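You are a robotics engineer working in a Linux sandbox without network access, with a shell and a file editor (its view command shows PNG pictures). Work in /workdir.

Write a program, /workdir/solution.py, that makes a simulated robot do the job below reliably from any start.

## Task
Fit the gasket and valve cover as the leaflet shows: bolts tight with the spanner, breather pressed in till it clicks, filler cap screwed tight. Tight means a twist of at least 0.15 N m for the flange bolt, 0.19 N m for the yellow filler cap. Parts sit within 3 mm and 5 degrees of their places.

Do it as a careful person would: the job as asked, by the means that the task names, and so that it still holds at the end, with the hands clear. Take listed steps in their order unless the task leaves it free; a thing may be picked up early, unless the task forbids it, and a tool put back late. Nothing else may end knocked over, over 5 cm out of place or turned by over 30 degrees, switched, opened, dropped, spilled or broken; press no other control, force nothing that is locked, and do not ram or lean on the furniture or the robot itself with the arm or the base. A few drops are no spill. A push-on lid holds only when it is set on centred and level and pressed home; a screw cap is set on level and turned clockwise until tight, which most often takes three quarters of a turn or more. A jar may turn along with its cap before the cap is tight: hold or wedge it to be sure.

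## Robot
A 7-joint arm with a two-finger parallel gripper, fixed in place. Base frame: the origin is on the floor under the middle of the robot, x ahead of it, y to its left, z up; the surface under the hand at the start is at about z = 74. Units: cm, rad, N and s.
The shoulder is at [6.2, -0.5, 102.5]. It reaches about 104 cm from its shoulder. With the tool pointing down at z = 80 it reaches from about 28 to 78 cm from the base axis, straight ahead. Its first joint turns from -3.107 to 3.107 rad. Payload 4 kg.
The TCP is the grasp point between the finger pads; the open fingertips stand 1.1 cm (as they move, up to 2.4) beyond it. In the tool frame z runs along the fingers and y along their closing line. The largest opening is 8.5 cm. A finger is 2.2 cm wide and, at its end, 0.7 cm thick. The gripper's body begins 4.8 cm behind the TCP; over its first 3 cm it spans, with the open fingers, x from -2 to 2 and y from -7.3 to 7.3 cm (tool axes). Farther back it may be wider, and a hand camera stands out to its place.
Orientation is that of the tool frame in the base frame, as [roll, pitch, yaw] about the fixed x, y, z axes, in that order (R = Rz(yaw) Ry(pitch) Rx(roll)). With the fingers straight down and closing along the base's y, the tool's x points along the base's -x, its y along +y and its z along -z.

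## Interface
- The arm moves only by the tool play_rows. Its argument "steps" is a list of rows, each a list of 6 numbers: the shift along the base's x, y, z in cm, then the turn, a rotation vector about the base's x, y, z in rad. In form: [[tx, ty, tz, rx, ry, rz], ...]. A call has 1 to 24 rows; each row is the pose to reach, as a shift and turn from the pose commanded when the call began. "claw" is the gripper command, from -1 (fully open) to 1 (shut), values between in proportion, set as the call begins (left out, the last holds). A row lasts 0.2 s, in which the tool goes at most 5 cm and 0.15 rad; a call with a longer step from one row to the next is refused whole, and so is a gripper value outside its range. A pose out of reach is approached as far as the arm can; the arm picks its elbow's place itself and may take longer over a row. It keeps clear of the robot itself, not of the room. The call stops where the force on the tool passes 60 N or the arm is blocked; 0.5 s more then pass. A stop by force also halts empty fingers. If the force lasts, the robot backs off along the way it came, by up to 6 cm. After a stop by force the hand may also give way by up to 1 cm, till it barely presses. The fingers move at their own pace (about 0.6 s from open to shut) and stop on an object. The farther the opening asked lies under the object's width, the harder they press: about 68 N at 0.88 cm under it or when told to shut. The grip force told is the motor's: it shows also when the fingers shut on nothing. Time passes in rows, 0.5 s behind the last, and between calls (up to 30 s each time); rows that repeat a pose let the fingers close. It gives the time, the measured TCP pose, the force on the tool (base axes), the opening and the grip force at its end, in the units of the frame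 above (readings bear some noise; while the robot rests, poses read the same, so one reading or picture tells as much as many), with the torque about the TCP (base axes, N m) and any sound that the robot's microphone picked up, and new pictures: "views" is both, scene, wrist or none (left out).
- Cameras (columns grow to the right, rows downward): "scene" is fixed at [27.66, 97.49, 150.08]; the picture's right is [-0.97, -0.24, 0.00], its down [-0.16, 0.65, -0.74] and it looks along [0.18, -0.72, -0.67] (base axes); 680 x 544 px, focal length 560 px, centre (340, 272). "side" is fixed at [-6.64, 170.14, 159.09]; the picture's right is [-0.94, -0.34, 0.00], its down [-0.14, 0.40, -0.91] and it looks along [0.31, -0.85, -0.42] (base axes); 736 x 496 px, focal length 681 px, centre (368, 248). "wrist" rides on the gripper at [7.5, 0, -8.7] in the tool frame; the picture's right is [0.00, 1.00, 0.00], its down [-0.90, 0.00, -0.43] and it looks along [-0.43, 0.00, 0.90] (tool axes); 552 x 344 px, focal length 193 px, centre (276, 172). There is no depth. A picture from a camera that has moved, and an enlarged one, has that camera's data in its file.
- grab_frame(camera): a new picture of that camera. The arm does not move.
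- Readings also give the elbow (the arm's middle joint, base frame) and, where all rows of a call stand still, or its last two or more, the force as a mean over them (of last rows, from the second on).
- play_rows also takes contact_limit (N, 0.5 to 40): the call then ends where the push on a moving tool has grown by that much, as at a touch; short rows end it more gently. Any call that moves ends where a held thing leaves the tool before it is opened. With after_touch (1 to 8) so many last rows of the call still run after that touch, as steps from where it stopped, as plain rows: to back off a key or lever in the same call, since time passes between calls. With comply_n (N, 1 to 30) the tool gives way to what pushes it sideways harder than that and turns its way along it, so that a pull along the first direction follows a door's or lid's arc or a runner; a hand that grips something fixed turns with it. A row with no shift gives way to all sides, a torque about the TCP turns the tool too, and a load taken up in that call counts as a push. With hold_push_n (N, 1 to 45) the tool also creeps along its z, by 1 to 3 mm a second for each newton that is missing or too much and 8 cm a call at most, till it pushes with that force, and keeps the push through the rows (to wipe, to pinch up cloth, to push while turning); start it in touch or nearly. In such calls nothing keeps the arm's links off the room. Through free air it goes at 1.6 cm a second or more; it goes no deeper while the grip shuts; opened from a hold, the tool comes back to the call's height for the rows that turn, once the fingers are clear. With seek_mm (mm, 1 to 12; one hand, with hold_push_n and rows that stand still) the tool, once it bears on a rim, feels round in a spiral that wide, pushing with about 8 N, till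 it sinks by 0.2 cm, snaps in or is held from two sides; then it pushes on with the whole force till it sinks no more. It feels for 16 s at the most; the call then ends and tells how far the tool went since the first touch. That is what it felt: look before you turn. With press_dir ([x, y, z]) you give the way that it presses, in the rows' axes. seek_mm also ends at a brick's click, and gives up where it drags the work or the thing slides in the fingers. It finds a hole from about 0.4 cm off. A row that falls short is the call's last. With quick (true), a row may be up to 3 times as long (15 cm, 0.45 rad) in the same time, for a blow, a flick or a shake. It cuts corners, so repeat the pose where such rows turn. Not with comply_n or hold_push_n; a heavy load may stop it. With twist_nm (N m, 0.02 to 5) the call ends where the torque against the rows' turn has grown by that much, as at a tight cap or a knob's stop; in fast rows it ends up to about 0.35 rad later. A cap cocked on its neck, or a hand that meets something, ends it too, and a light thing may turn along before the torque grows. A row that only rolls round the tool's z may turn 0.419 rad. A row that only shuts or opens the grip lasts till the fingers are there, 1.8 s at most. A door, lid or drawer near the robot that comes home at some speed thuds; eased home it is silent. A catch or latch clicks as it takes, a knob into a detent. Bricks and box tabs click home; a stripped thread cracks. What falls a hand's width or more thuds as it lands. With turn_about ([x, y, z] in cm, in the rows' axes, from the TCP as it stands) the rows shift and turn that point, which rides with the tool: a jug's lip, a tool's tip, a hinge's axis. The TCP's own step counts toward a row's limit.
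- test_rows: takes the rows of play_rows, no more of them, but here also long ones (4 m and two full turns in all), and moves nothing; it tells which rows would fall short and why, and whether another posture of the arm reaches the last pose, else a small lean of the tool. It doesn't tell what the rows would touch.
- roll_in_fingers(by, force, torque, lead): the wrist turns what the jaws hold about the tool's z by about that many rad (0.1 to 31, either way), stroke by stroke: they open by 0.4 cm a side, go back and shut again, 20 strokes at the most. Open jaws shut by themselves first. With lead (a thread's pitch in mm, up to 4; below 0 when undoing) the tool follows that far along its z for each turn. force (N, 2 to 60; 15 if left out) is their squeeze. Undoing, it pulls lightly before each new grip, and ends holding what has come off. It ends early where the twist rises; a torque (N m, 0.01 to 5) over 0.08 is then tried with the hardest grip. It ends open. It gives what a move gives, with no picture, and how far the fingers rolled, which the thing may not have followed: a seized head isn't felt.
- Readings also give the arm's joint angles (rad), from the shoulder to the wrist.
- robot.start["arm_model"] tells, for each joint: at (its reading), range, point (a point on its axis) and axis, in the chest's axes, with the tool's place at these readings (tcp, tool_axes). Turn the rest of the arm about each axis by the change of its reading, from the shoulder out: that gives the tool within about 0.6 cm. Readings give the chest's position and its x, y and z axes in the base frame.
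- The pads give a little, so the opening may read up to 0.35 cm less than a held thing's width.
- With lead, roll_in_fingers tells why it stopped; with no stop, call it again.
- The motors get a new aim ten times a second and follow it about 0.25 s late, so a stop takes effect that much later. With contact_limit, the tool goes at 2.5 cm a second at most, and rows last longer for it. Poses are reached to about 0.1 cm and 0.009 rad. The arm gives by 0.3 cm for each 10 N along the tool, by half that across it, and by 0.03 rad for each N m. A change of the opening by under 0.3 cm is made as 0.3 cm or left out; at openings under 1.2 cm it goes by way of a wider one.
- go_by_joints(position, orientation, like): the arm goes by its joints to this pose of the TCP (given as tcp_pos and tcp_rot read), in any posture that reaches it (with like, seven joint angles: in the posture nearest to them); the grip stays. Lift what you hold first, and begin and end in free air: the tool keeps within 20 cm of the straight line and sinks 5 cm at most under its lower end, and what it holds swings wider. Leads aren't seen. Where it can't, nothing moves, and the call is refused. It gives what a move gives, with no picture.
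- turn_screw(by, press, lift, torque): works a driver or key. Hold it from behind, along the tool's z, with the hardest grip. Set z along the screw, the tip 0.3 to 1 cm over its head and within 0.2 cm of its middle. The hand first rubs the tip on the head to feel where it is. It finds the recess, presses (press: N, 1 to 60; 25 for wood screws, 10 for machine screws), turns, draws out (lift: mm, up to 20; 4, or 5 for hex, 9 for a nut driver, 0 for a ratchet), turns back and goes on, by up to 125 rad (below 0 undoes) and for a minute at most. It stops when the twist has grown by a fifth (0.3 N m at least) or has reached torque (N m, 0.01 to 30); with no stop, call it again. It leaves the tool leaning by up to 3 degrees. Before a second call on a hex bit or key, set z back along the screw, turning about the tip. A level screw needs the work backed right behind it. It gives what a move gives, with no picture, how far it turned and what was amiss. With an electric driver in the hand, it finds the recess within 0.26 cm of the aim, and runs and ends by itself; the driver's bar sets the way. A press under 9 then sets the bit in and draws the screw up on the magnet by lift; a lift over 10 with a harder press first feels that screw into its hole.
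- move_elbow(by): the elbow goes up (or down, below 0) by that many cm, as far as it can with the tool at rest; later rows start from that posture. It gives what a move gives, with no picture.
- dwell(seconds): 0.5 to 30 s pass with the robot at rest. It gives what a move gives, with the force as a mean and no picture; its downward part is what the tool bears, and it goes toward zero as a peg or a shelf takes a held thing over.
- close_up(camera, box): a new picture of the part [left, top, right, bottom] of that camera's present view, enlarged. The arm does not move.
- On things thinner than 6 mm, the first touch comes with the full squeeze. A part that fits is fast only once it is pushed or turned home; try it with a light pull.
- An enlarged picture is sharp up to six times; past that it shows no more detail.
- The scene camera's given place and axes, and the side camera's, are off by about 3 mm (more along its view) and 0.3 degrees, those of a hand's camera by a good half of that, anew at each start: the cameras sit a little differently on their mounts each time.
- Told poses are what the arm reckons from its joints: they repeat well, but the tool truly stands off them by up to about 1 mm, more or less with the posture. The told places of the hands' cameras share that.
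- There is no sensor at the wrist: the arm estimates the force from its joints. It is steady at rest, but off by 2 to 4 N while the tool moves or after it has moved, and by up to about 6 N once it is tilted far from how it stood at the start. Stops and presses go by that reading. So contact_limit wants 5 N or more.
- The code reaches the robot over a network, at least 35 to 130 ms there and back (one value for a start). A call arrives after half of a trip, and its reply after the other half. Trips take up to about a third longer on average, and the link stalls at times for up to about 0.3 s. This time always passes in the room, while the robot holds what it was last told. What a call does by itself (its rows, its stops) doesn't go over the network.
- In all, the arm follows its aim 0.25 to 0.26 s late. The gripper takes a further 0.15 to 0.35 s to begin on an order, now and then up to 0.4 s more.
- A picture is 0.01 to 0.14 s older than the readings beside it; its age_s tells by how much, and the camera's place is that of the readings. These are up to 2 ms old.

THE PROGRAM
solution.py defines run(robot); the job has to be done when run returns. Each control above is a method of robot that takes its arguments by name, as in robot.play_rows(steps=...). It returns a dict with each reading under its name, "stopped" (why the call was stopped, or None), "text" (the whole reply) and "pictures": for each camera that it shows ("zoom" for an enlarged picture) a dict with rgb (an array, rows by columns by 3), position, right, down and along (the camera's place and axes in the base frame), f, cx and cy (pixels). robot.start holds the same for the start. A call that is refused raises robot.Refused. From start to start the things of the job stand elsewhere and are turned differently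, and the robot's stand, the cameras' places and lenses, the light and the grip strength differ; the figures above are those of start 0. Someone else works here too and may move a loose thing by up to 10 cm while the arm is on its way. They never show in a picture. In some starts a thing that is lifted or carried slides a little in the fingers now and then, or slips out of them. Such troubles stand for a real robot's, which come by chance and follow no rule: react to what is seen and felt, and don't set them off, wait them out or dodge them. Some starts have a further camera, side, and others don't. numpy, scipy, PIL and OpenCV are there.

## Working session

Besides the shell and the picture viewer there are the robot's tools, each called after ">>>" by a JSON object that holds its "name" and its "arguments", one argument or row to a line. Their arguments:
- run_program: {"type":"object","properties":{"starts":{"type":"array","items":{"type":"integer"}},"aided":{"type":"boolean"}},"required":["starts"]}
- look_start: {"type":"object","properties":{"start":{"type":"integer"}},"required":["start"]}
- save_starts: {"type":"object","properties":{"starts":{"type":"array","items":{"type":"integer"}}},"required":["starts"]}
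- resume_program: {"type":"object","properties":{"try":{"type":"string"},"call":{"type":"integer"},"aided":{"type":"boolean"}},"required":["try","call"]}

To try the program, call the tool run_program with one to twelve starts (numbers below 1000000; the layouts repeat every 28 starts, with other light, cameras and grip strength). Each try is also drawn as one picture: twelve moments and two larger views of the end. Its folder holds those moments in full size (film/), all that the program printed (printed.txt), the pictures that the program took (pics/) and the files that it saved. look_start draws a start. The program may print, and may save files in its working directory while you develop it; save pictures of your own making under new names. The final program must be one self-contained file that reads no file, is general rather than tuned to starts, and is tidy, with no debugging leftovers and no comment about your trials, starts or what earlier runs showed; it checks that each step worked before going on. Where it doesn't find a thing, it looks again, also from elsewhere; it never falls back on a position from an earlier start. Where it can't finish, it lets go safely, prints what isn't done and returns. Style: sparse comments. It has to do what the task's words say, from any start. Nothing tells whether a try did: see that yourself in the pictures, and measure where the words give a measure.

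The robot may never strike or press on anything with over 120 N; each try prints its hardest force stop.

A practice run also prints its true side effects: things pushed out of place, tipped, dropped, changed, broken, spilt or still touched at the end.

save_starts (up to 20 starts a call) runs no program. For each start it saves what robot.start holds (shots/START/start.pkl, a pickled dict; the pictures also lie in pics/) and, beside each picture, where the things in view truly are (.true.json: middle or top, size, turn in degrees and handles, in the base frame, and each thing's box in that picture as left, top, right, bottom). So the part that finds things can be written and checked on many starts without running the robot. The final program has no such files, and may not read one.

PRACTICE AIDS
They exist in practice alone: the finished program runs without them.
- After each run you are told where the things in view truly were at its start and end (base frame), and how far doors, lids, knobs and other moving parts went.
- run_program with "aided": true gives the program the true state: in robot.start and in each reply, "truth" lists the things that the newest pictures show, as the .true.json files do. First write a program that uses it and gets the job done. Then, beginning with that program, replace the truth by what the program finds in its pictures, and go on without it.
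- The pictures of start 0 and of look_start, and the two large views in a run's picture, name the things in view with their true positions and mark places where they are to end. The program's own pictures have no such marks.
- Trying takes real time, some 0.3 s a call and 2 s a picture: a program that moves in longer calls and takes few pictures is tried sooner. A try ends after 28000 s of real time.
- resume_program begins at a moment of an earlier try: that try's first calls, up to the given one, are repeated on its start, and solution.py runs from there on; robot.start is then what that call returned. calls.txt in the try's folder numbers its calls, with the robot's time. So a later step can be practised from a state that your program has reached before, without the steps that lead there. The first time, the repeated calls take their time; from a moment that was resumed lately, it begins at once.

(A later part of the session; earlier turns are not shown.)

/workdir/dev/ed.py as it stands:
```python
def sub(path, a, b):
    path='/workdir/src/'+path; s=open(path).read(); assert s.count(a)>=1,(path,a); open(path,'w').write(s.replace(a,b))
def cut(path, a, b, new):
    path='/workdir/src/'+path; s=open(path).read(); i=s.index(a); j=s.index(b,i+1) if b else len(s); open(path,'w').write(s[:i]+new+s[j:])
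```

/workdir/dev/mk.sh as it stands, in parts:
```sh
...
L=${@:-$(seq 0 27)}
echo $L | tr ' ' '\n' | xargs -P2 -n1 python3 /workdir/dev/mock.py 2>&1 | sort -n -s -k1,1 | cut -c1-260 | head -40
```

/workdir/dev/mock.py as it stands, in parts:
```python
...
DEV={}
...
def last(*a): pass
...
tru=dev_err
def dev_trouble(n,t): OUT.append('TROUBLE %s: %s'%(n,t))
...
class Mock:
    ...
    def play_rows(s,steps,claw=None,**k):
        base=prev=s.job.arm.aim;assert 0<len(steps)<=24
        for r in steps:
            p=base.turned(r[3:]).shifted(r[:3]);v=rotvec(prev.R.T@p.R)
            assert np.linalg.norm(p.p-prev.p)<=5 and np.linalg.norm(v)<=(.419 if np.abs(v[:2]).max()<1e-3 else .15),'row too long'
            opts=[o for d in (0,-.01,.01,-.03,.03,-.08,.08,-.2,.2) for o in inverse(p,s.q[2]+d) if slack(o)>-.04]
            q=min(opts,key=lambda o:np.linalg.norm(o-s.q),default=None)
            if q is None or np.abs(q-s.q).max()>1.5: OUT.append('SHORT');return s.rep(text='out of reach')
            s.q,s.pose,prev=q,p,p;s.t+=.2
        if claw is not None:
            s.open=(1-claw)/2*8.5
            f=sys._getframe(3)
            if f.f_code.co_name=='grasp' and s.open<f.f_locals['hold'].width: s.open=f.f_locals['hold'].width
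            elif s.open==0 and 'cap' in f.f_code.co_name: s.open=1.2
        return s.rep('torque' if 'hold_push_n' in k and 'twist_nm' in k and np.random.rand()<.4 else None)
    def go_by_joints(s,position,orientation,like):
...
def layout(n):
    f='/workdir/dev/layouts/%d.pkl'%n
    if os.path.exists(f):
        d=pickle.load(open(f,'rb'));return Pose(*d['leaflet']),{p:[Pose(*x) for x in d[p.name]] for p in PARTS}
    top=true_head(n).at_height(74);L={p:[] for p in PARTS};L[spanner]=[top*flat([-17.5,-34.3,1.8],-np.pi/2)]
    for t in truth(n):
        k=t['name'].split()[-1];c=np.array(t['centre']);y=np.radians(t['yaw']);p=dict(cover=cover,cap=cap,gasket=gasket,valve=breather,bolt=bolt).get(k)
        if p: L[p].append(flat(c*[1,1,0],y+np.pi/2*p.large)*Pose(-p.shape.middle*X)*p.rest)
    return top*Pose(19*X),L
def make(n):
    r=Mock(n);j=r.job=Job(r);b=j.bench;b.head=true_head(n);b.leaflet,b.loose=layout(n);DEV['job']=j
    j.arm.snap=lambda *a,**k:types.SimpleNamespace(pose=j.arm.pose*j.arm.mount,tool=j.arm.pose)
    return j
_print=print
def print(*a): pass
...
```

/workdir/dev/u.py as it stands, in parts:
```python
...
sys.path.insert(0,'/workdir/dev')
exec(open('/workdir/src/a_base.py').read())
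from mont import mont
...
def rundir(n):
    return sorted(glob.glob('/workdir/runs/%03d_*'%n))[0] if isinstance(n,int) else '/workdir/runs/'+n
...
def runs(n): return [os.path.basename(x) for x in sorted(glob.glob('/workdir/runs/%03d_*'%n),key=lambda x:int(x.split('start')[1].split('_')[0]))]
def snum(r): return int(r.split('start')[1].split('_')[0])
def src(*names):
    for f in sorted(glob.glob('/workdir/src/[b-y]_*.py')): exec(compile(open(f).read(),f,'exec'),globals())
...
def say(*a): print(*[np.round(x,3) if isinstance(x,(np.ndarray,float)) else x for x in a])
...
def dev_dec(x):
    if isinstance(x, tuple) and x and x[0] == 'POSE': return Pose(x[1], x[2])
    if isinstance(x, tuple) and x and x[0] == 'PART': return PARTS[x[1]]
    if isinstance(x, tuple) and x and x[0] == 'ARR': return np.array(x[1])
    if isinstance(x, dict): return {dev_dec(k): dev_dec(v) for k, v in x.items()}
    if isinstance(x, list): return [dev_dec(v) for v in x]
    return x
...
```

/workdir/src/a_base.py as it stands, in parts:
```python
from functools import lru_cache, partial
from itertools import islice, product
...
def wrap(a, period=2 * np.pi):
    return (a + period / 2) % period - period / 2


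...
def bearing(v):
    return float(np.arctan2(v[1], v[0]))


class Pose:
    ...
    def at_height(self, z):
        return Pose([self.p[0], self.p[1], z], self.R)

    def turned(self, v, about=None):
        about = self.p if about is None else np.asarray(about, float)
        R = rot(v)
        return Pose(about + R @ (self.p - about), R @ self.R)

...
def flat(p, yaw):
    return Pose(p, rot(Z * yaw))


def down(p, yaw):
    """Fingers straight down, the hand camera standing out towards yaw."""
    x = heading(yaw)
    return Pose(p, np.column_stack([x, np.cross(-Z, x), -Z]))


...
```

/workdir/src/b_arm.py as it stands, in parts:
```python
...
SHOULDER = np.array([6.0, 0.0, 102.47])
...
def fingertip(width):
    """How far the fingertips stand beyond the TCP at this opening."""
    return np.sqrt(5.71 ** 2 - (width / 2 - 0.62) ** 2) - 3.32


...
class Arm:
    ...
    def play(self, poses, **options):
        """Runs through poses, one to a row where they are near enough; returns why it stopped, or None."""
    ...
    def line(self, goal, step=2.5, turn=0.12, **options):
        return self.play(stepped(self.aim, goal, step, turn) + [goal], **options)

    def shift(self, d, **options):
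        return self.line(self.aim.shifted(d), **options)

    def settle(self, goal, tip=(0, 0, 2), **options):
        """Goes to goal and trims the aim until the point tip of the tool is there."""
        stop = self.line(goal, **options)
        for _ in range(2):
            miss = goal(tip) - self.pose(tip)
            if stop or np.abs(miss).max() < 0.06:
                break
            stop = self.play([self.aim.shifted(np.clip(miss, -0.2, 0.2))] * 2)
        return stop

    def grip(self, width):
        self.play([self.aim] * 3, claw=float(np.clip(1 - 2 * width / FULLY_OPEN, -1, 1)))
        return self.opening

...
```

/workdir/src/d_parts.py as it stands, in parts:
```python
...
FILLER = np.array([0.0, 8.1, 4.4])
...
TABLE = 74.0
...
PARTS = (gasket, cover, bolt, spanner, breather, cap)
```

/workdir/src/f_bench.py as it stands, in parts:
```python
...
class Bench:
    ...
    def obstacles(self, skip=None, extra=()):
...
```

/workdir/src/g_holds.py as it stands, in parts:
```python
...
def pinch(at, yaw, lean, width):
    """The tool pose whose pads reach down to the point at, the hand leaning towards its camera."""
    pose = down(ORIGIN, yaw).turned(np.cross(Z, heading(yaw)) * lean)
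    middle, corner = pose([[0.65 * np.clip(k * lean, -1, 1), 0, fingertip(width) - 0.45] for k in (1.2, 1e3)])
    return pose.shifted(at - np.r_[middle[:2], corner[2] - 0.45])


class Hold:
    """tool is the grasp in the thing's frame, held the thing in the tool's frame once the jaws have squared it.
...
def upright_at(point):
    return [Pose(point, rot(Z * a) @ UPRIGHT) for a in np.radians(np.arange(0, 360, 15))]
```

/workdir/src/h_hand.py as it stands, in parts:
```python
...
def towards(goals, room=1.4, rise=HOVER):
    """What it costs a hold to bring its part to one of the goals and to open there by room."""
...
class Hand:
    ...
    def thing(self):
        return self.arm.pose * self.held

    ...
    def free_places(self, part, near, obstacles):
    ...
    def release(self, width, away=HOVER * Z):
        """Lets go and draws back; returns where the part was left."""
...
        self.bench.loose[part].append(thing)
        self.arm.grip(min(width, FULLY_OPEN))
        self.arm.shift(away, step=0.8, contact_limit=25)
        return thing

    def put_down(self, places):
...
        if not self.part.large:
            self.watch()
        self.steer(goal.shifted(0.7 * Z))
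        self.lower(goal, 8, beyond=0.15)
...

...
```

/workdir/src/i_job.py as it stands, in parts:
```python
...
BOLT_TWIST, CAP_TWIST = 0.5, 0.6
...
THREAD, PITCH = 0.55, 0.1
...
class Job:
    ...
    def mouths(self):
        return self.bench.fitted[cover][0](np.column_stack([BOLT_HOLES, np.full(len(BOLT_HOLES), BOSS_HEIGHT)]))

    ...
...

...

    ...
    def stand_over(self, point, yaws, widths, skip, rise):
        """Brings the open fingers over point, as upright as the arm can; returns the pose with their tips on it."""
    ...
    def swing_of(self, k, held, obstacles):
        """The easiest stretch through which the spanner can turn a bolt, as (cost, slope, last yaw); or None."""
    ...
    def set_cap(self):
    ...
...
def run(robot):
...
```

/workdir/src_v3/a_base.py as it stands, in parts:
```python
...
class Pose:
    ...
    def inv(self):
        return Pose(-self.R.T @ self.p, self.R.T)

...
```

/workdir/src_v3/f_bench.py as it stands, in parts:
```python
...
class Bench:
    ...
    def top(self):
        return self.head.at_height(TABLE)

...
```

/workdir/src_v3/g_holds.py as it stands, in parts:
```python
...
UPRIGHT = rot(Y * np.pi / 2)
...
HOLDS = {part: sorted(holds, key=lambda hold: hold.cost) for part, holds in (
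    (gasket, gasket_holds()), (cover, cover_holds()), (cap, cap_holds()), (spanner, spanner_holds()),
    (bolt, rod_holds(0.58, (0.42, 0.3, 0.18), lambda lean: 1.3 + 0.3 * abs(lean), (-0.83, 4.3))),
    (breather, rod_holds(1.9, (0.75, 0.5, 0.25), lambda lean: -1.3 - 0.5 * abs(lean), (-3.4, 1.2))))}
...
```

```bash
        say('sight', fit.quality)  # DEV
        if fit.quality > needed:
            self.follow(self.arm.pose.inv() * fit.pose * pads.inv() * self.held)
        return fit.quality > needed

    def watch(self):
        """Follows any slide of the part in the fingers."""
        self.check()
        if self.part.large:
            if not self.sight(self.bench.pictures(self.part, self.thing)):
                raise Trouble("the %s has turned in the fingers" % self.part.name)
        elif self.part is not spanner or not self.sight([self.arm.snap(self.thing.p, margin=2.2)]):
            self.follow(self.likeness.slide(self.picture()) * self.gripped)

    def carry(self, goals, room=1.4, rise=HOVER):
        """Brings the part over the goal that is easiest to reach, and returns that goal."""
        for _ in range(4):
            planned = self.planned
            goal = self.hover(goals, room, rise)
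            self.watch()
            if self.planned is planned:
                return goal
        raise Trouble("the %s keeps sliding in the fingers" % self.part.name)

    def hover(self, goals, room=1.4, rise=HOVER):
        widths = (self.width, min(self.width + room, FULLY_OPEN))
        way = easiest(goals, self.planned, self.bench.obstacles(), widths, rise=rise, clearance=-0.05)
        if not way:
            raise Trouble("the %s cannot be brought to its place" % self.part.name)
        _, goal, q = way
        tool, load = goal * self.planned.inv(), carried(self.held, cloud(self.part.shape.points, 3.0, 0.1))
        try:
            self.bench.go(tool.shifted(rise * way_out(tool)), q, load)
        finally:
            self.check()
        return goal

    def steer(self, goal, point=ORIGIN):
        """Brings the part to goal, most exactly at its point."""
        stop = self.arm.settle(goal * self.held.inv(), self.held(point), contact_limit=10)
        self.check()
        return stop

    def lower(self, goal, force, beyond=0.4):
        """Lowers the part until it bears on something; returns how far above goal that is."""
        for _ in range(2):
            before = self.thing.p[2] - goal.p[2]
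            self.arm.shift(-(before + beyond) * Z, step=0.15, contact_limit=force)
            self.check()
            left = self.thing.p[2] - goal.p[2]
            if left < 0.3:
                break
        return left

    def release(self, width, away=HOVER * Z):
        """Lets go and draws back; returns where the part was left."""
        part, thing, self.part = self.part, self.part.plain(self.thing), None
        self.bench.loose[part].append(thing)
        self.arm.grip(min(width, FULLY_OPEN))
        self.arm.shift(away, step=0.8, contact_limit=25)
        return thing

    def put_down(self, places):
        goal = self.hover(laid(self.part, places, self.planned, self.width))
        if not self.part.large:
            self.watch()
        self.steer(goal.shifted(0.7 * Z))
        self.lower(goal, 8, beyond=0.15)
        return self.release(self.width + 1.4)

    def let_go(self):
        """Gets clear after a mishap, laying down whatever is still held."""
        arm = self.arm
        if self.part is None and arm.reply["finger_force"] > 5:
            arm.grip(min(arm.opening + 1.2, FULLY_OPEN))
        arm.shift(3 * Z, contact_limit=25)
        if self.part:
            self.put_down(list(islice(self.free_places(self.part, self.origin.p, self.bench.obstacles()), 60)))
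EOF
cat > /tmp/e6.py <<'EOF'
import sys; sys.path.insert(0,'/workdir/dev')
from ed import *
sub('f_bench.py','SURVEY = (','SPANNER_REST = (-17.5, -27)\nSURVEY = (')
cut('i_job.py','BOLT_TWIST, CAP','    def stand_over','''BOLT_TWIST, CAP_TWIST = 0.5, 0.6
BOLT_TIP = np.array([4.3, 0, 0])
THREAD, PITCH = 0.55, 0.1
HEX_TOP, HEX_ACROSS = 0.83, 0.98
JAW_HEIGHT = HEX_TOP - 0.03
STANDOFF, ENGAGED = 2.0, 0.25
SWEEP = np.radians(np.arange(0, 71, 5))


def jaws_of(pose, up):
    """The frame of a spanner's jaws, whichever side of it is up: x out of their mouth, z towards up."""
    return pose * flat(ORIGIN, JAW_ANGLE) * (Pose() if pose.R[:, 2] @ up > 0 else OVER)


def jaws_at(centre, slope, yaw, off):
    """The jaws drawn off a bolt's centre, the shaft rising by slope."""
    return flat(centre - off * heading(yaw), yaw).turned(np.cross(Z, heading(yaw)) * slope, centre)


class Job:
    def __init__(self, robot):
        self.arm = Arm(robot)
        self.bench = Bench(self.arm)
        self.hand = Hand(self.arm, self.bench)
        self.spanner_way, self.cap_turned = None, 0.0

    @property
    def mouths(self):
        return self.bench.fitted[cover][0](np.column_stack([BOLT_HOLES, np.full(len(BOLT_HOLES), BOSS_HEIGHT)]))

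    def fix(self, part, thing, seat):
        self.bench.loose[part].remove(thing)
        self.bench.fitted[part].append(seat)

    def unfix(self, part, why):
        self.bench.lost[part] = self.bench.fitted[part].pop().p
        return Trouble("the %s %s" % (part.name, why))

    def seat(self, part):
        return self.bench.head.shifted(GASKET_THICK * Z * (part is cover))

    def seated(self, part):
        """Looks whether the gasket or the cover lies on its seat, and takes note."""
        bench, seat = self.bench, self.seat(part)
        bench.loose[part], bench.fitted[part], bench.lost[part] = [seat], [], seat.p
        views = bench.ear_views(seat.shifted(BOSS_HEIGHT * Z * (part is cover)))
        free = Fit(views, part.shape, seat, (0.5, 0.5, 0.3, 0.05, 0.05, 0.03), 0.5).pose
        level = Fit(views, part.shape, flat(free.p, free.yaw).at_height(seat.p[2]), FLAT_FREEDOM, 0.2)
        say('laid', part.name, seat.inv() * free, seat.inv() * level.pose, level.quality, part.apart(level.pose, seat), part.apart(free, level.pose), dev_err(part, level.pose), tru(part.name))  # DEV
        if level.quality < 0.4 or part.apart(level.pose, seat) > 0.25 or part.apart(free, level.pose) > 0.45:
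            return False
        self.fix(part, seat, level.pose)
        del bench.lost[part]
        return True

    def fell_home(self, part):
        return np.linalg.norm((self.bench.lost.get(part, ORIGIN) - self.bench.head.p)[:2]) < 3 and self.seated(part)

    def lay_gasket(self):
        hand, seat = self.hand, self.seat(gasket)
        if self.fell_home(gasket):
            return
        hand.take(gasket, towards([seat.shifted(Z)]))
        hand.carry([seat.shifted(Z)])
        goal = seat * Pose(0.7 * Z, rot(np.cross(seat.inv()(self.arm.pose.p) * X, Z) * 0.013))
        hand.steer(goal.shifted(Z))
        hand.lower(goal, 6)
        hand.release(2.0)
        if not self.seated(gasket):
            raise Trouble("the gasket does not lie on its seat")

    def lay_cover(self):
        hand, seat = self.hand, self.seat(cover)
        if self.fell_home(cover):
            return
        hand.take(cover, towards([seat]))
        hand.carry([seat])
        hand.steer(seat.shifted(Z))
        left = hand.lower(seat, 10)
        say('lower', left)  # DEV
        hand.release(hand.width + 2.2)
        if not self.seated(cover):
            raise Trouble("the cover does not lie on its seat")

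''')
cut('i_job.py','    def insert_bolt','    def twist(self','''    def feel_in(self):
        self.arm.play([self.arm.aim] * 3, hold_push_n=8, seek_mm=5, press_dir=[0, 0, -1])
        last()  # DEV
        self.hand.check()

    def withdraw(self, width):
        """Lets go of an upright part and backs off it."""
        self.arm.grip(width)
        return self.hand.release(width, Z - 3 * self.arm.pose.R[:, 2])

    def insert_bolt(self, k):
        arm, bench, hand, mouth = self.arm, self.bench, self.hand, self.mouths[k]
        goals, standing = upright_at(mouth + 3.0 * Z), Pose(mouth + THREAD * Z, UPRIGHT)
        if np.linalg.norm((bench.lost.get(bolt, ORIGIN) - mouth)[:2]) < 3 and bench.look(mouth, 20):
            if Fit([arm.snap(mouth, margin=2.5)], BOLT_HEAD, standing, (0.4, 0.3, 0.3, 0.4, 0, 0), 0.4).quality > 0.5:
                del bench.lost[bolt]
                return bench.fitted[bolt].append(standing)
        hand.take(bolt, towards(goals, 2.0))
        goal = hand.carry(goals, 2.0, 3.0)
        hand.steer(goal.shifted(1.6 * Z), BOLT_TIP)
        say('aim', dev_err(bolt, hand.thing), (hand.thing(BOLT_TIP) - mouth))  # DEV
        if hand.lower(goal, 6, beyond=0) > 0.5:
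            say('SEEK', hand.thing(BOLT_TIP) - mouth)  # DEV
            self.feel_in()
            if hand.thing.p[2] - goal.p[2] > 1.0 or np.linalg.norm((hand.thing.p - mouth)[:2]) > 0.7:
                raise Trouble("the bolt did not go into its hole")
        self.fix(bolt, self.withdraw(2.6), standing)

    def run_down(self, k):
        """Turns a bolt in with a light grip, only as far as it runs freely."""
        arm, bolts, mouth = self.arm, self.bench.fitted[bolt], self.mouths[k]
        bolts[k] = Pose(mouth, UPRIGHT).at_height(bolts[k].p[2])
        pose = self.stand_over(bolts[k].p + 0.3 * Z, [bearing(mouth - SHOULDER) + 0.52], (HEX_ACROSS, 2.2), bolts[k], 2.0)
        upright, stops = pose.R[2, 2] < -0.9999, 0
        if arm.settle(pose, contact_limit=10):
            raise Trouble("the fingers did not get round the bolt's head")
        if arm.grip(HEX_ACROSS - 0.4) < HEX_ACROSS - 0.2:
            raise self.unfix(bolt, "does not stand in its hole")
        arm.grip(2.2)
        for _ in range(8 if upright else 50):
            stop = arm.call("roll_in_fingers", by=10.4 if upright else 1.05, force=7, torque=0.06, lead=10 * PITCH)
            rolled = arm.reply["fingers rolled"]
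            say('rolled', rolled, bool(stop))  # DEV
            sunk = min(rolled / (2 * np.pi) * PITCH, bolts[k].p[2] - mouth[2])
            bolts[k], pose = bolts[k].shifted(-sunk * Z), pose.shifted(-sunk * Z)
            stops = stops + 1 if stop and rolled < 0.7 else int(bool(stop))
            if stops == 2:
                break
            arm.settle(down(pose.p, arm.pose.yaw) if upright else pose, turn=0.14)
        arm.shift(2 * Z, contact_limit=25)
        fit = Fit([arm.snap(mouth, margin=2)], BOLT_HEAD, Pose(mouth, UPRIGHT), (0.5, 0.06, 0.06, 0.4, 0, 0), 0.4)  # DEV
        say('down', bolts[k].p - mouth, fit.pose.p - mouth, fit.quality, dev_err(bolt, Pose(mouth, UPRIGHT)))  # DEV
        if stops < 2:
            raise Trouble("the bolt does not run down")
        bolts[k] = Pose(mouth, UPRIGHT)

    def fit_bolt(self, k):
        if len(self.bench.fitted[bolt]) == k:
            self.insert_bolt(k)
            if k == 0:
                self.seated(cover)
        if not self.bench.fitted[cover]:
            self.lay_cover()
        self.run_down(k)

    def swing_of(self, k, held, obstacles):
        """The easiest stretch through which the spanner can turn a bolt, as (cost, slope, last yaw); or None."""
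        centre, tool = self.mouths[k] + JAW_HEIGHT * Z, jaws_of(held, -Z).inv()
        shaft = carried((tool * held).shifted(-0.23 * Z), balls(np.arange(-15.5, -1.9, 0.5), [-0.4, 0.4], [0], 0.38))
        for slope in (0.06, 0.13, 0.22):
            ways = []
            for yaw in np.arange(0, 2 * np.pi - 0.01, SWEEP[1]):
                way = True
                for jaws in (jaws_at(centre, slope, yaw, off) for off in (0, STANDOFF)):
                    way = (way and obstacles.gaps(carried(jaws, shaft)).min() > 0
                           and ease(jaws * tool, obstacles, (1.0,), 2.0, 0.25))
                ways.append(way)
            swings = [((ways * 2)[i:i + len(SWEEP)], i * SWEEP[1]) for i in range(len(ways))]
            swings = [(max(way[0] for way in swing) + 5 * slope, slope, yaw) for swing, yaw in swings
                      if all(swing) and np.abs(np.diff([way[1] for way in swing], axis=0)).max() < 1.2]
            if swings:
                return min(swings)
        return None

    def take_spanner(self, k):
        def onward(hold, obstacles):
            swings = [self.swing_of(n, hold.held, obstacles) for n in range(k, bolt.count)]
            return swings[0] and np.mean([swing[0] if swing else 20 for swing in swings])

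        if self.spanner_way is None:
            self.spanner_way = sum((pose.R[:, 0] for pose in self.bench.loose[spanner]), ORIGIN)
        self.hand.take(spanner, onward)

    def return_spanner(self):
        bench, hand = self.bench, self.hand
        places = list(hand.free_places(spanner, None, None))
        if hand.part:
            hand.put_down([place for place in places if place.R[:, 0] @ self.spanner_way >= 0])
        for _ in range(3):
            thing = bench.locate(spanner, *bench.loose[spanner])
            if min(spanner.apart(thing, place) for place in places) < 2:
                return
            if not hand.move_aside(spanner, thing):
                break
        raise Trouble("the spanner is not back on its rest")

    def wielding(self, jaws):
        """The tool pose that puts the spanner's jaws there."""
        return jaws * jaws_of(self.hand.held, -Z).inv()

''')
sub('i_job.py','''            goal = hand.carry([jaws_at(self.mouths[k] + JAW_HEIGHT * Z, slope, end + SWEEP[9], STANDOFF)], 0.0, 2.0)
''','''            jaws = jaws_at(self.mouths[k] + JAW_HEIGHT * Z, slope, end + SWEEP[9], STANDOFF)
            goal = hand.hover([self.wielding(jaws) * hand.held], 0.0, 2.0)
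            hand.watch()
''')
sub('i_job.py','if hand.sight([view], Shape(JAWS, any_edge)) > 0.7 and','if hand.sight([view]) and')
cut('i_job.py','    def engage(self','    def press(self','''    def engage(self, jaws, yaw):
        """Slides the jaws onto the head, swaying them from side to side where they butt on it."""
        arm, home = self.arm, self.wielding(jaws(yaw, ENGAGED))
        self.hand.steer(self.wielding(jaws(yaw, 1.6)) * self.hand.held)
        for sway in (0, 0.2, -0.3, 0.4):
            if sway:
                pressed, aside = arm.pose.shifted(0.25 * heading(yaw)), sway * np.cross(Z, heading(yaw))
                arm.play([pressed.shifted(aside * np.sin(a)) for a in np.linspace(0, 2 * np.pi, 22)], contact_limit=20)
            arm.line(home, step=0.2, contact_limit=10)
            say('engage', sway, jaws(yaw, 0).R.T @ (arm.pose.p - home.p), arm.force)  # DEV
            self.hand.check()
            if np.linalg.norm(arm.pose.p - home.p) < 0.3:
                return True
        return False

    def stroke(self, jaws, yaw, end):
        """Turns the bolt until it is tight or the swing ends; returns the yaw reached, and whether it is tight."""
        twists, tight = [0.0] * 3, False
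        while yaw > end + 0.05 and not tight:
            yaw -= SWEEP[1]
            self.arm.play([self.wielding(jaws(yaw, ENGAGED))] * 3, twist_nm=0.8)
            twists.append(self.twist(jaws(yaw, 0).p))
            tight = np.mean(twists[-3:]) >= BOLT_TWIST or twists[-1] >= 2 * BOLT_TWIST
        say('stroke', np.degrees([yaw, end]), np.round(twists[3:], 2))  # DEV
        yaw += 0.02 + 0.08 * np.clip(twists[-1], 0, 1)
        self.arm.play([self.wielding(jaws(yaw, ENGAGED))] * 3)
        return yaw, tight

    def tighten(self, k):
        """Takes strokes until two in a row, each with the spanner set on anew, meet the full twist."""
        arm, hand = self.arm, self.hand
        planned, firm = False, 0
        for _ in range(14):
            if planned is not hand.planned:
                slope, end = self.bring_spanner(k)
                planned, yaw = hand.planned, end + SWEEP[9]
            centre, corner = self.sight_bolt(k)
            start = end + SWEEP[-1] - (end + SWEEP[-1] - corner) % (np.pi / 3)
            back = np.r_[np.linspace(yaw, start, 14), start]
            if arm.play([self.wielding(jaws_at(centre, slope, a, STANDOFF)) for a in back]):
                hand.check()
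                raise Trouble("the spanner was stopped beside the bolt")
            centre, corner = self.sight_bolt(k)
            yaw = start + np.clip(wrap(corner - start, np.pi / 3) / 2, -0.05, 0.05)
            say('hex', centre - self.mouths[k], np.degrees([start, yaw]))  # DEV
            jaws = partial(jaws_at, centre, slope)
            if self.engage(jaws, yaw):
                yaw, tight = self.stroke(jaws, yaw, end)
                firm = firm + 1 if tight else 0
            arm.line(self.wielding(jaws(yaw, STANDOFF)), step=0.4)
            if firm == 2:
                arm.shift(2 * Z)
                return
        raise Trouble("the bolt did not come tight")

''')
cut('i_job.py','    def press_breather',None,'''    def insert_breather(self):
        arm, hand = self.arm, self.hand
        goals = upright_at(self.bench.fitted[cover][0](GROMMET))
        hand.take(breather, towards(goals))
        goal = hand.carry(goals, rise=3.0)
        hand.steer(goal.shifted(1.6 * Z), 1.2 * X)
        say('aim', dev_err(breather, hand.thing))  # DEV
        arm.heard = ""
        if hand.lower(goal, 6) > 1.1:
            self.feel_in()
        say('left', hand.thing.p - goal.p)  # DEV
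        if hand.thing.p[2] - goal.p[2] > 1.15 or np.linalg.norm((hand.thing.p - goal.p)[:2]) > 0.7:
            raise Trouble("the breather did not go into its grommet")
        self.press()
        say("at", hand.thing.p - goal.p)  # DEV
        self.fix(breather, self.withdraw(hand.width + 1.4), goal)

    def fit_breather(self):
        """Presses the breather in from the grip, and from above where it has not clicked by then."""
        arm, fitted = self.arm, self.bench.fitted[breather]
        if not fitted:
            self.insert_breather()
        if "snap" in arm.heard and not DEV.get('top'):  # DEV
            return  # DEV
        arm.heard = ""  # DEV
        if "snap" not in arm.heard:
            tip = fitted[0](-3.4 * X)
            pose = self.stand_over(tip, bearing(tip - SHOULDER) + np.array([0, 1.5, -1.5]), (0, 0), fitted[0], 2.0)
            arm.line(pose.shifted(-0.4 * Z), step=0.15, contact_limit=8)
            if arm.pose.p[2] > pose.p[2] - 0.3:
                self.press()
            height = arm.pose.p[2] - pose.p[2]
            say('top press', height)  # DEV
            arm.shift(2 * Z)
            if "snap" not in arm.heard and not -0.25 < height < 0.12:
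                raise self.unfix(breather, "did not click in")

    def set_cap(self):
        hand = self.hand
        goals = [flat(self.bench.fitted[cover][0](FILLER - 0.2 * Z), yaw) for yaw in np.arange(12) * np.pi / 6]
        hand.take(cap, towards(goals, rise=2.0))
        goal = hand.carry(goals, rise=2.0)
        hand.steer(goal.shifted(0.7 * Z))
        left = hand.lower(goal, 6)
        say('aim', dev_err(cap, hand.thing), left)  # DEV
        self.fix(cap, hand.release(hand.width + 1.4, 2.8 * Z), goal)
        self.cap_turned = 0.0

    def wind_cap(self, end):
        """Grips the cap's rib and turns it to the bearing end; returns whether it came tight on the way."""
        arm, fitted, twist = self.arm, self.bench.fitted[cap], 0
        if abs(arm.grip(0) - 1.2) > 0.3:
            raise self.unfix(cap, "is not on its neck")
        before, angle = arm.pose, end - arm.aim.yaw
        angle = wrap(angle + 2.2) - 2.2 if self.cap_turned >= 0 else wrap(angle - 2.2) + 2.2
        way = [arm.aim.turned(Z * a) for a in np.linspace(0, angle, int(abs(angle) / 0.13) + 2)]
        if arm.play(way, **(dict(hold_push_n=6, twist_nm=0.5) if angle < 0 else {})):
            for _ in range(8):
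                arm.play([arm.aim.turned(-Z * 0.02)] * 3)
                twist = self.twist(arm.pose.p)
                if twist >= CAP_TWIST:
                    break
            arm.play([arm.pose] * 2)
        last(); say('wound', angle, float(twist), tru('cap'))  # DEV
        turned = wrap(arm.pose.yaw - before.yaw - angle / 2) + angle / 2
        fitted[0] = flat(np.r_[arm.pose.p[:2], fitted[0].p[2] + turned * 0.064], arm.pose.yaw)
        arm.grip(5.6)
        arm.aim = arm.pose
        return turned, twist >= CAP_TWIST

    def stand_clear(self):
        self.bench.look(self.bench.top([-10, 0, 0]), 42, self.bench.head.yaw)

    def steps(self):
        bolts = range(bolt.count)
        return ([("find the cylinder head", self.bench.find_head), ("find the parts", self.bench.survey),
                 ("lay the gasket", self.lay_gasket), ("lay the cover", self.lay_cover)]
                + [("put in bolt %d" % (k + 1), partial(self.fit_bolt, k)) for k in bolts]
                + [("tighten bolt %d" % (k + 1), partial(self.tighten, k)) for k in bolts]
                + [("put the spanner back", self.return_spanner), ("press the breather in", self.fit_breather),
                   ("screw the filler cap on", self.fit_cap)])

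    def attempt(self, name, step, tries=6):
        """Does a step, getting clear and beginning it anew after each mishap; returns whether it was done."""
        clear = True
        while tries > (0 if clear else -3):
            try:
                if clear:
                    step()
                    return True
                self.hand.let_go()
                clear = True
            except (Trouble, self.arm.robot.Refused) as trouble:
                print("%s: %s" % (name, trouble))
                dev_trouble(name, trouble)  # DEV
                clear, tries = False, tries - (3 if isinstance(trouble, Missing) else 1)
        return False


def run(robot):
    robot = DevRobot(robot)  # DEV
    job = Job(robot)
    steps = job.steps()
    steps = dev_steps(job, steps)  # DEV
    undone, halted = [], False
    for name, step in steps:
        if halted or not job.attempt(name, step):
            undone.append(name)
            halted = halted or "spanner" not in name or job.hand.part is not None
    if job.bench.leaflet and job.hand.part is None:
        job.attempt("stand clear", job.stand_clear)
    print("Not done: " + ", ".join(undone) if undone else "Done.")
    dev_end(undone)  # DEV
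''')
sub('z_dev.py',"steps[0][0] if steps","steps[0] if steps")
EOF
python3 /tmp/e6.py
```

```text
(no output)
```

```bash
cd /workdir && cat > /tmp/e7.py <<'EOF'
import sys; sys.path.insert(0,'/workdir/dev')
from ed import *
cut('i_job.py','    def wind_cap','    def stand_clear','''    def wind_cap(self, sense):
        """Turns the cap by its rib through one stroke, clockwise for a sense of 1; returns whether it came tight."""
        arm, fitted, twist = self.arm, self.bench.fitted[cap], 0.0
        arm.roll_to(1.07 * sense + wrap(arm.roll - 1.07 * sense, np.pi))
        if abs(arm.grip(0) - 1.2) > 0.3:
            raise self.unfix(cap, "is not on its neck")
        start = arm.roll
        if arm.roll_to(-sense * np.pi / 2, **(dict(hold_push_n=6, twist_nm=0.5) if sense > 0 else {})):
            last()  # DEV
            for _ in range(8):
                arm.play([arm.aim.turned(-0.02 * Z)] * 3)
                twist = arm.torque[2]
                if twist >= CAP_TWIST:
                    break
            arm.play([arm.pose] * 2)
        last(); say('wound', start - arm.roll, float(twist), tru('cap'))  # DEV
        self.cap_turns += (start - arm.roll) / (2 * np.pi)
        height = self.bench.fitted[cover][0](FILLER)[2] - 0.25 - CAP_PITCH * np.clip(self.cap_turns, 0, 1.5)
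        fitted[0] = flat(arm.pose.p, arm.pose.yaw).at_height(height)
        arm.grip(5.6)
        arm.line(down(fitted[0].p + (2.35 + fingertip(1.2)) * Z, arm.aim.yaw))
        return twist >= CAP_TWIST

    def fit_cap(self):
        arm, fitted = self.arm, self.bench.fitted[cap]
        if not fitted:
            self.set_cap()
        first = bearing(fitted[0].p - SHOULDER) + 1.07
        yaw = first + wrap(fitted[0].yaw - first, np.pi)
        if arm.settle(self.stand_over(fitted[0].p + 2.35 * Z, [yaw], (1.2, 5.6), fitted[0], 1.8), contact_limit=10):
            raise self.unfix(cap, "does not sit level")
        if not any(self.wind_cap(1) for _ in range(7)):
            raise self.unfix(cap, "does not come tight")
        if self.cap_turns < 0.5:
            for _ in range(3):
                self.wind_cap(-1)
            raise self.unfix(cap, "went on askew")
        arm.shift(2.2 * Z)

''')
sub('i_job.py','cap_turned','cap_turns')
sub('i_job.py','THREAD, PITCH = 0.55, 0.1','THREAD, PITCH, CAP_PITCH = 0.55, 0.1, 0.4')
cut('i_job.py','        clear = True\n        while','\n\ndef run(','''        while tries > 0:
            for action in (step, self.hand.let_go):
                try:
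                    action()
                except (Trouble, self.arm.robot.Refused) as trouble:
                    print("%s: %s" % (name, trouble))
                    dev_trouble(name, trouble)  # DEV
                    tries -= 3 if isinstance(trouble, Missing) else 1
                else:
                    if action is step:
                        return True
        return False
''')
cut('h_hand.py','        if self.part:\n            self.put_down(list(',None,'''        for _ in range(2):
            if self.part:
                with suppress(Trouble):
                    self.put_down(list(islice(self.free_places(self.part, self.origin.p, self.bench.obstacles()), 60)))
        if self.part:
            arm.shift((TABLE - self.thing.p[2]) * Z, step=0.4, contact_limit=8)
            self.release(self.width + 1.4)
''')
sub('a_base.py','from functools','from contextlib import suppress\nfrom functools')
sub('b_arm.py','''    def settle(self''','''    @property
    def roll(self):
        """The upright hand's yaw, counted from where its camera points away from the shoulder."""
        return wrap(self.pose.yaw - bearing(self.pose.p - SHOULDER))

    def roll_to(self, roll, **options):
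        angles = np.linspace(0, roll - self.roll, int(abs(roll - self.roll) / 0.138) + 2)
        return self.play([self.aim.turned(Z * a) for a in np.r_[angles[1:], angles[-1]]], **options)

    def settle(self''')
EOF
python3 /tmp/e7.py; time ./build.sh exp/none.py
python3 - <<'EOF'
s=open('/workdir/dev/mock.py').read()
s=s.replace("elif s.open==0 and 'cap' in f.f_code.co_name: s.open=1.2","elif s.open==0 and 'cap' in f.f_code.co_name: s.open=1.2\n            elif f.f_code.co_name=='run_down': s.open=max(s.open,1)")
s=s.replace("top*flat([-17.5,-34.3,1.8],-np.pi/2)","top*flat([-17.5,-34.3,2.03],-np.pi/2)").replace("p.rest)","p.rests[0])")
s=s.replace("and np.random.rand()<.4 else","and s.job.cap_turns>1 else")
open('/workdir/dev/mock.py','w').write(s)
EOF
cat > /tmp/t.py <<'EOF'
exec(open('/workdir/dev/u.py').read());src()
print({p.name:len(HOLDS[p]) for p in PARTS})
os.makedirs('/workdir/dev/layouts',exist_ok=True)
for r in runs(23)+runs(24)+runs(25):
    f=rundir(r)+'/state_2.txt'
    if not os.path.exists(f): continue
    b=dev_dec(eval(open(f).read())['bench'])
    d={p.name:[(x.p+Z*.23*(p is spanner),x.R) for x in b['loose'][p]] for p in PARTS};d['leaflet']=(b['leaflet'].p,b['leaflet'].R)
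    if any(len(d[p.name])!=p.count for p in PARTS): print('incomplete',r,[len(d[p.name]) for p in PARTS]);continue
    pickle.dump(d,open('/workdir/dev/layouts/%d.pkl'%snum(r),'wb'))
EOF
python3 /tmp/t.py; ls dev/layouts | wc -l; timeout 560 dev/mk.sh 0 3 4 5 13 16 19 22
```

```text
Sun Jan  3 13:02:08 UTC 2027
{'gasket': 80, 'cover': 44, 'bolt': 2672, 'spanner': 410, 'breather': 2104, 'filler cap': 324}
24
0 ok calls 315 sim 549 cpu 17 
3 FAIL calls 163 sim 296 cpu 73 aside cover 24 True | slow lay the cover 14 | aside bolt 0 False | TROUBLE put in bolt 4: the bolt cannot be reached
4 FAIL calls 157 sim 316 cpu 25 aside bolt 24 True | aside bolt 24 False | TROUBLE put in bolt 4: the bolt cannot be reached
5 FAIL calls 254 sim 434 cpu 80 aside bolt 0 False | aside breather 24 True | slow put in bolt 4 57 | aside spanner 2 False | TROUBLE tighten bolt 4: the spanner cannot be reached
13 ok calls 330 sim 573 cpu 21 aside bolt 24 True
16 ok calls 318 sim 545 cpu 16 
19 FAIL calls 255 sim 437 cpu 32 aside bolt 24 True | aside spanner 2 False | TROUBLE tighten bolt 4: the spanner cannot be reached
22 ok calls 336 sim 588 cpu 29 
real	0m1.080s
user	0m1.263s
sys	0m0.103s
```

```bash
cd /workdir && cat > /tmp/t.py <<'EOF'
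import sys;sys.argv=['x']
exec(open('/workdir/dev/mock.py').read().split("if __name__")[0])
for n in range(28):
    if not os.path.exists('/workdir/dev/layouts/%d.pkl'%n): continue
    OUT=[];j=make(n);b=j.bench;b.loose={p:[] for p in PARTS};b.fitted[cover]=[j.seat(cover)];O=b.obstacles();L=b.top.inv()*b.leaflet
    row=[]
    for k in (1,3):
        g=upright_at(j.mouths[k]+3*Z)
        row.append(''.join('.x'[towards(g,2.)(Hold(pinch([1.3+.3*np.sin(2*l),0,-.42],np.pi,l,.58),.58,2,0),O) is not None] for l in(.05,.25,.5,.85,1.25)))
    b.fitted[bolt]=[Pose(m,UPRIGHT) for m in j.mouths];O=b.obstacles()
    if np.linalg.norm(b.head.p[:2])>67:
      for k in (1,3): row.append(''.join('.x'[j.swing_of(k,h.held,O) is not None] for h in HOLDS[spanner] if h.direct and h.held.R[2,2]<0))
    _print(n,np.round(b.head.p[:2]),np.round(L.p[:2]),round(L.yaw,2),*row)
EOF
python3 /tmp/t.py
```

```text
0 [62. 15.] [19. -4.] -0.25 .xxxx ..xxx
1 [62. 20.] [18. -7.] 0.11 .xxxx ..xxx
2 [67.  5.] [23.  4.] -0.01 .xxxx ..xxx xxxxx xxxxx
3 [67. 25.] [ 21. -11.] 0.08 .xxxx ...xx xxxxx .x..x
4 [62. 10.] [ 14. -10.] 0.11 .xxxx ..xxx
5 [67. 20.] [13. -3.] -0.16 .xxxx ...xx x.xx. .....
6 [52. 30.] [20.  4.] 0.11 xxxxx .xxxx
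7 [67. 15.] [19. -1.] 0.05 .xxxx ..xxx xxxxx xx..x
8 [62. 10.] [20. -9.] 0.29 .xxxx ..xxx
10 [67. 15.] [23. -7.] 0.02 .xxxx ..xxx xxxxx xx..x
11 [57. 15.] [19.  4.] 0.14 .xxxx ..xxx
12 [62. 15.] [16. -3.] 0.29 .xxxx ..xxx
13 [57. 15.] [ 19. -10.] 0.29 .xxxx ..xxx
14 [ 51. -37.] [20. -7.] 0.29 .xxxx ..xxx
15 [67. 20.] [21. -7.] -0.19 .xxxx ...xx xxxxx .x..x
16 [57.  5.] [20. 10.] -0.07 .xxxx ..xxx
17 [62. 25.] [ 20. -10.] 0.02 .xxxx ..xxx
18 [ 30. -58.] [23. -8.] 0.08 ..xxx ..xxx
19 [72.  5.] [19. -8.] 0.11 .xxxx ..xxx .xxxx .....
20 [57. 25.] [ 14. -11.] -0.19 .xxxx ..xxx
21 [37. 51.] [19. 10.] -0.25 .xxxx ..xxx
22 [72.  5.] [ 17. -10.] -0.07 .xxxx ..xxx ..xx. .x..x
23 [67. 10.] [21.  4.] -0.01 .xxxx ..xxx xxxxx xx..x
24 [67. 15.] [19. -1.] 0.08 .xxxx ..xxx xxxxx xx..x
```

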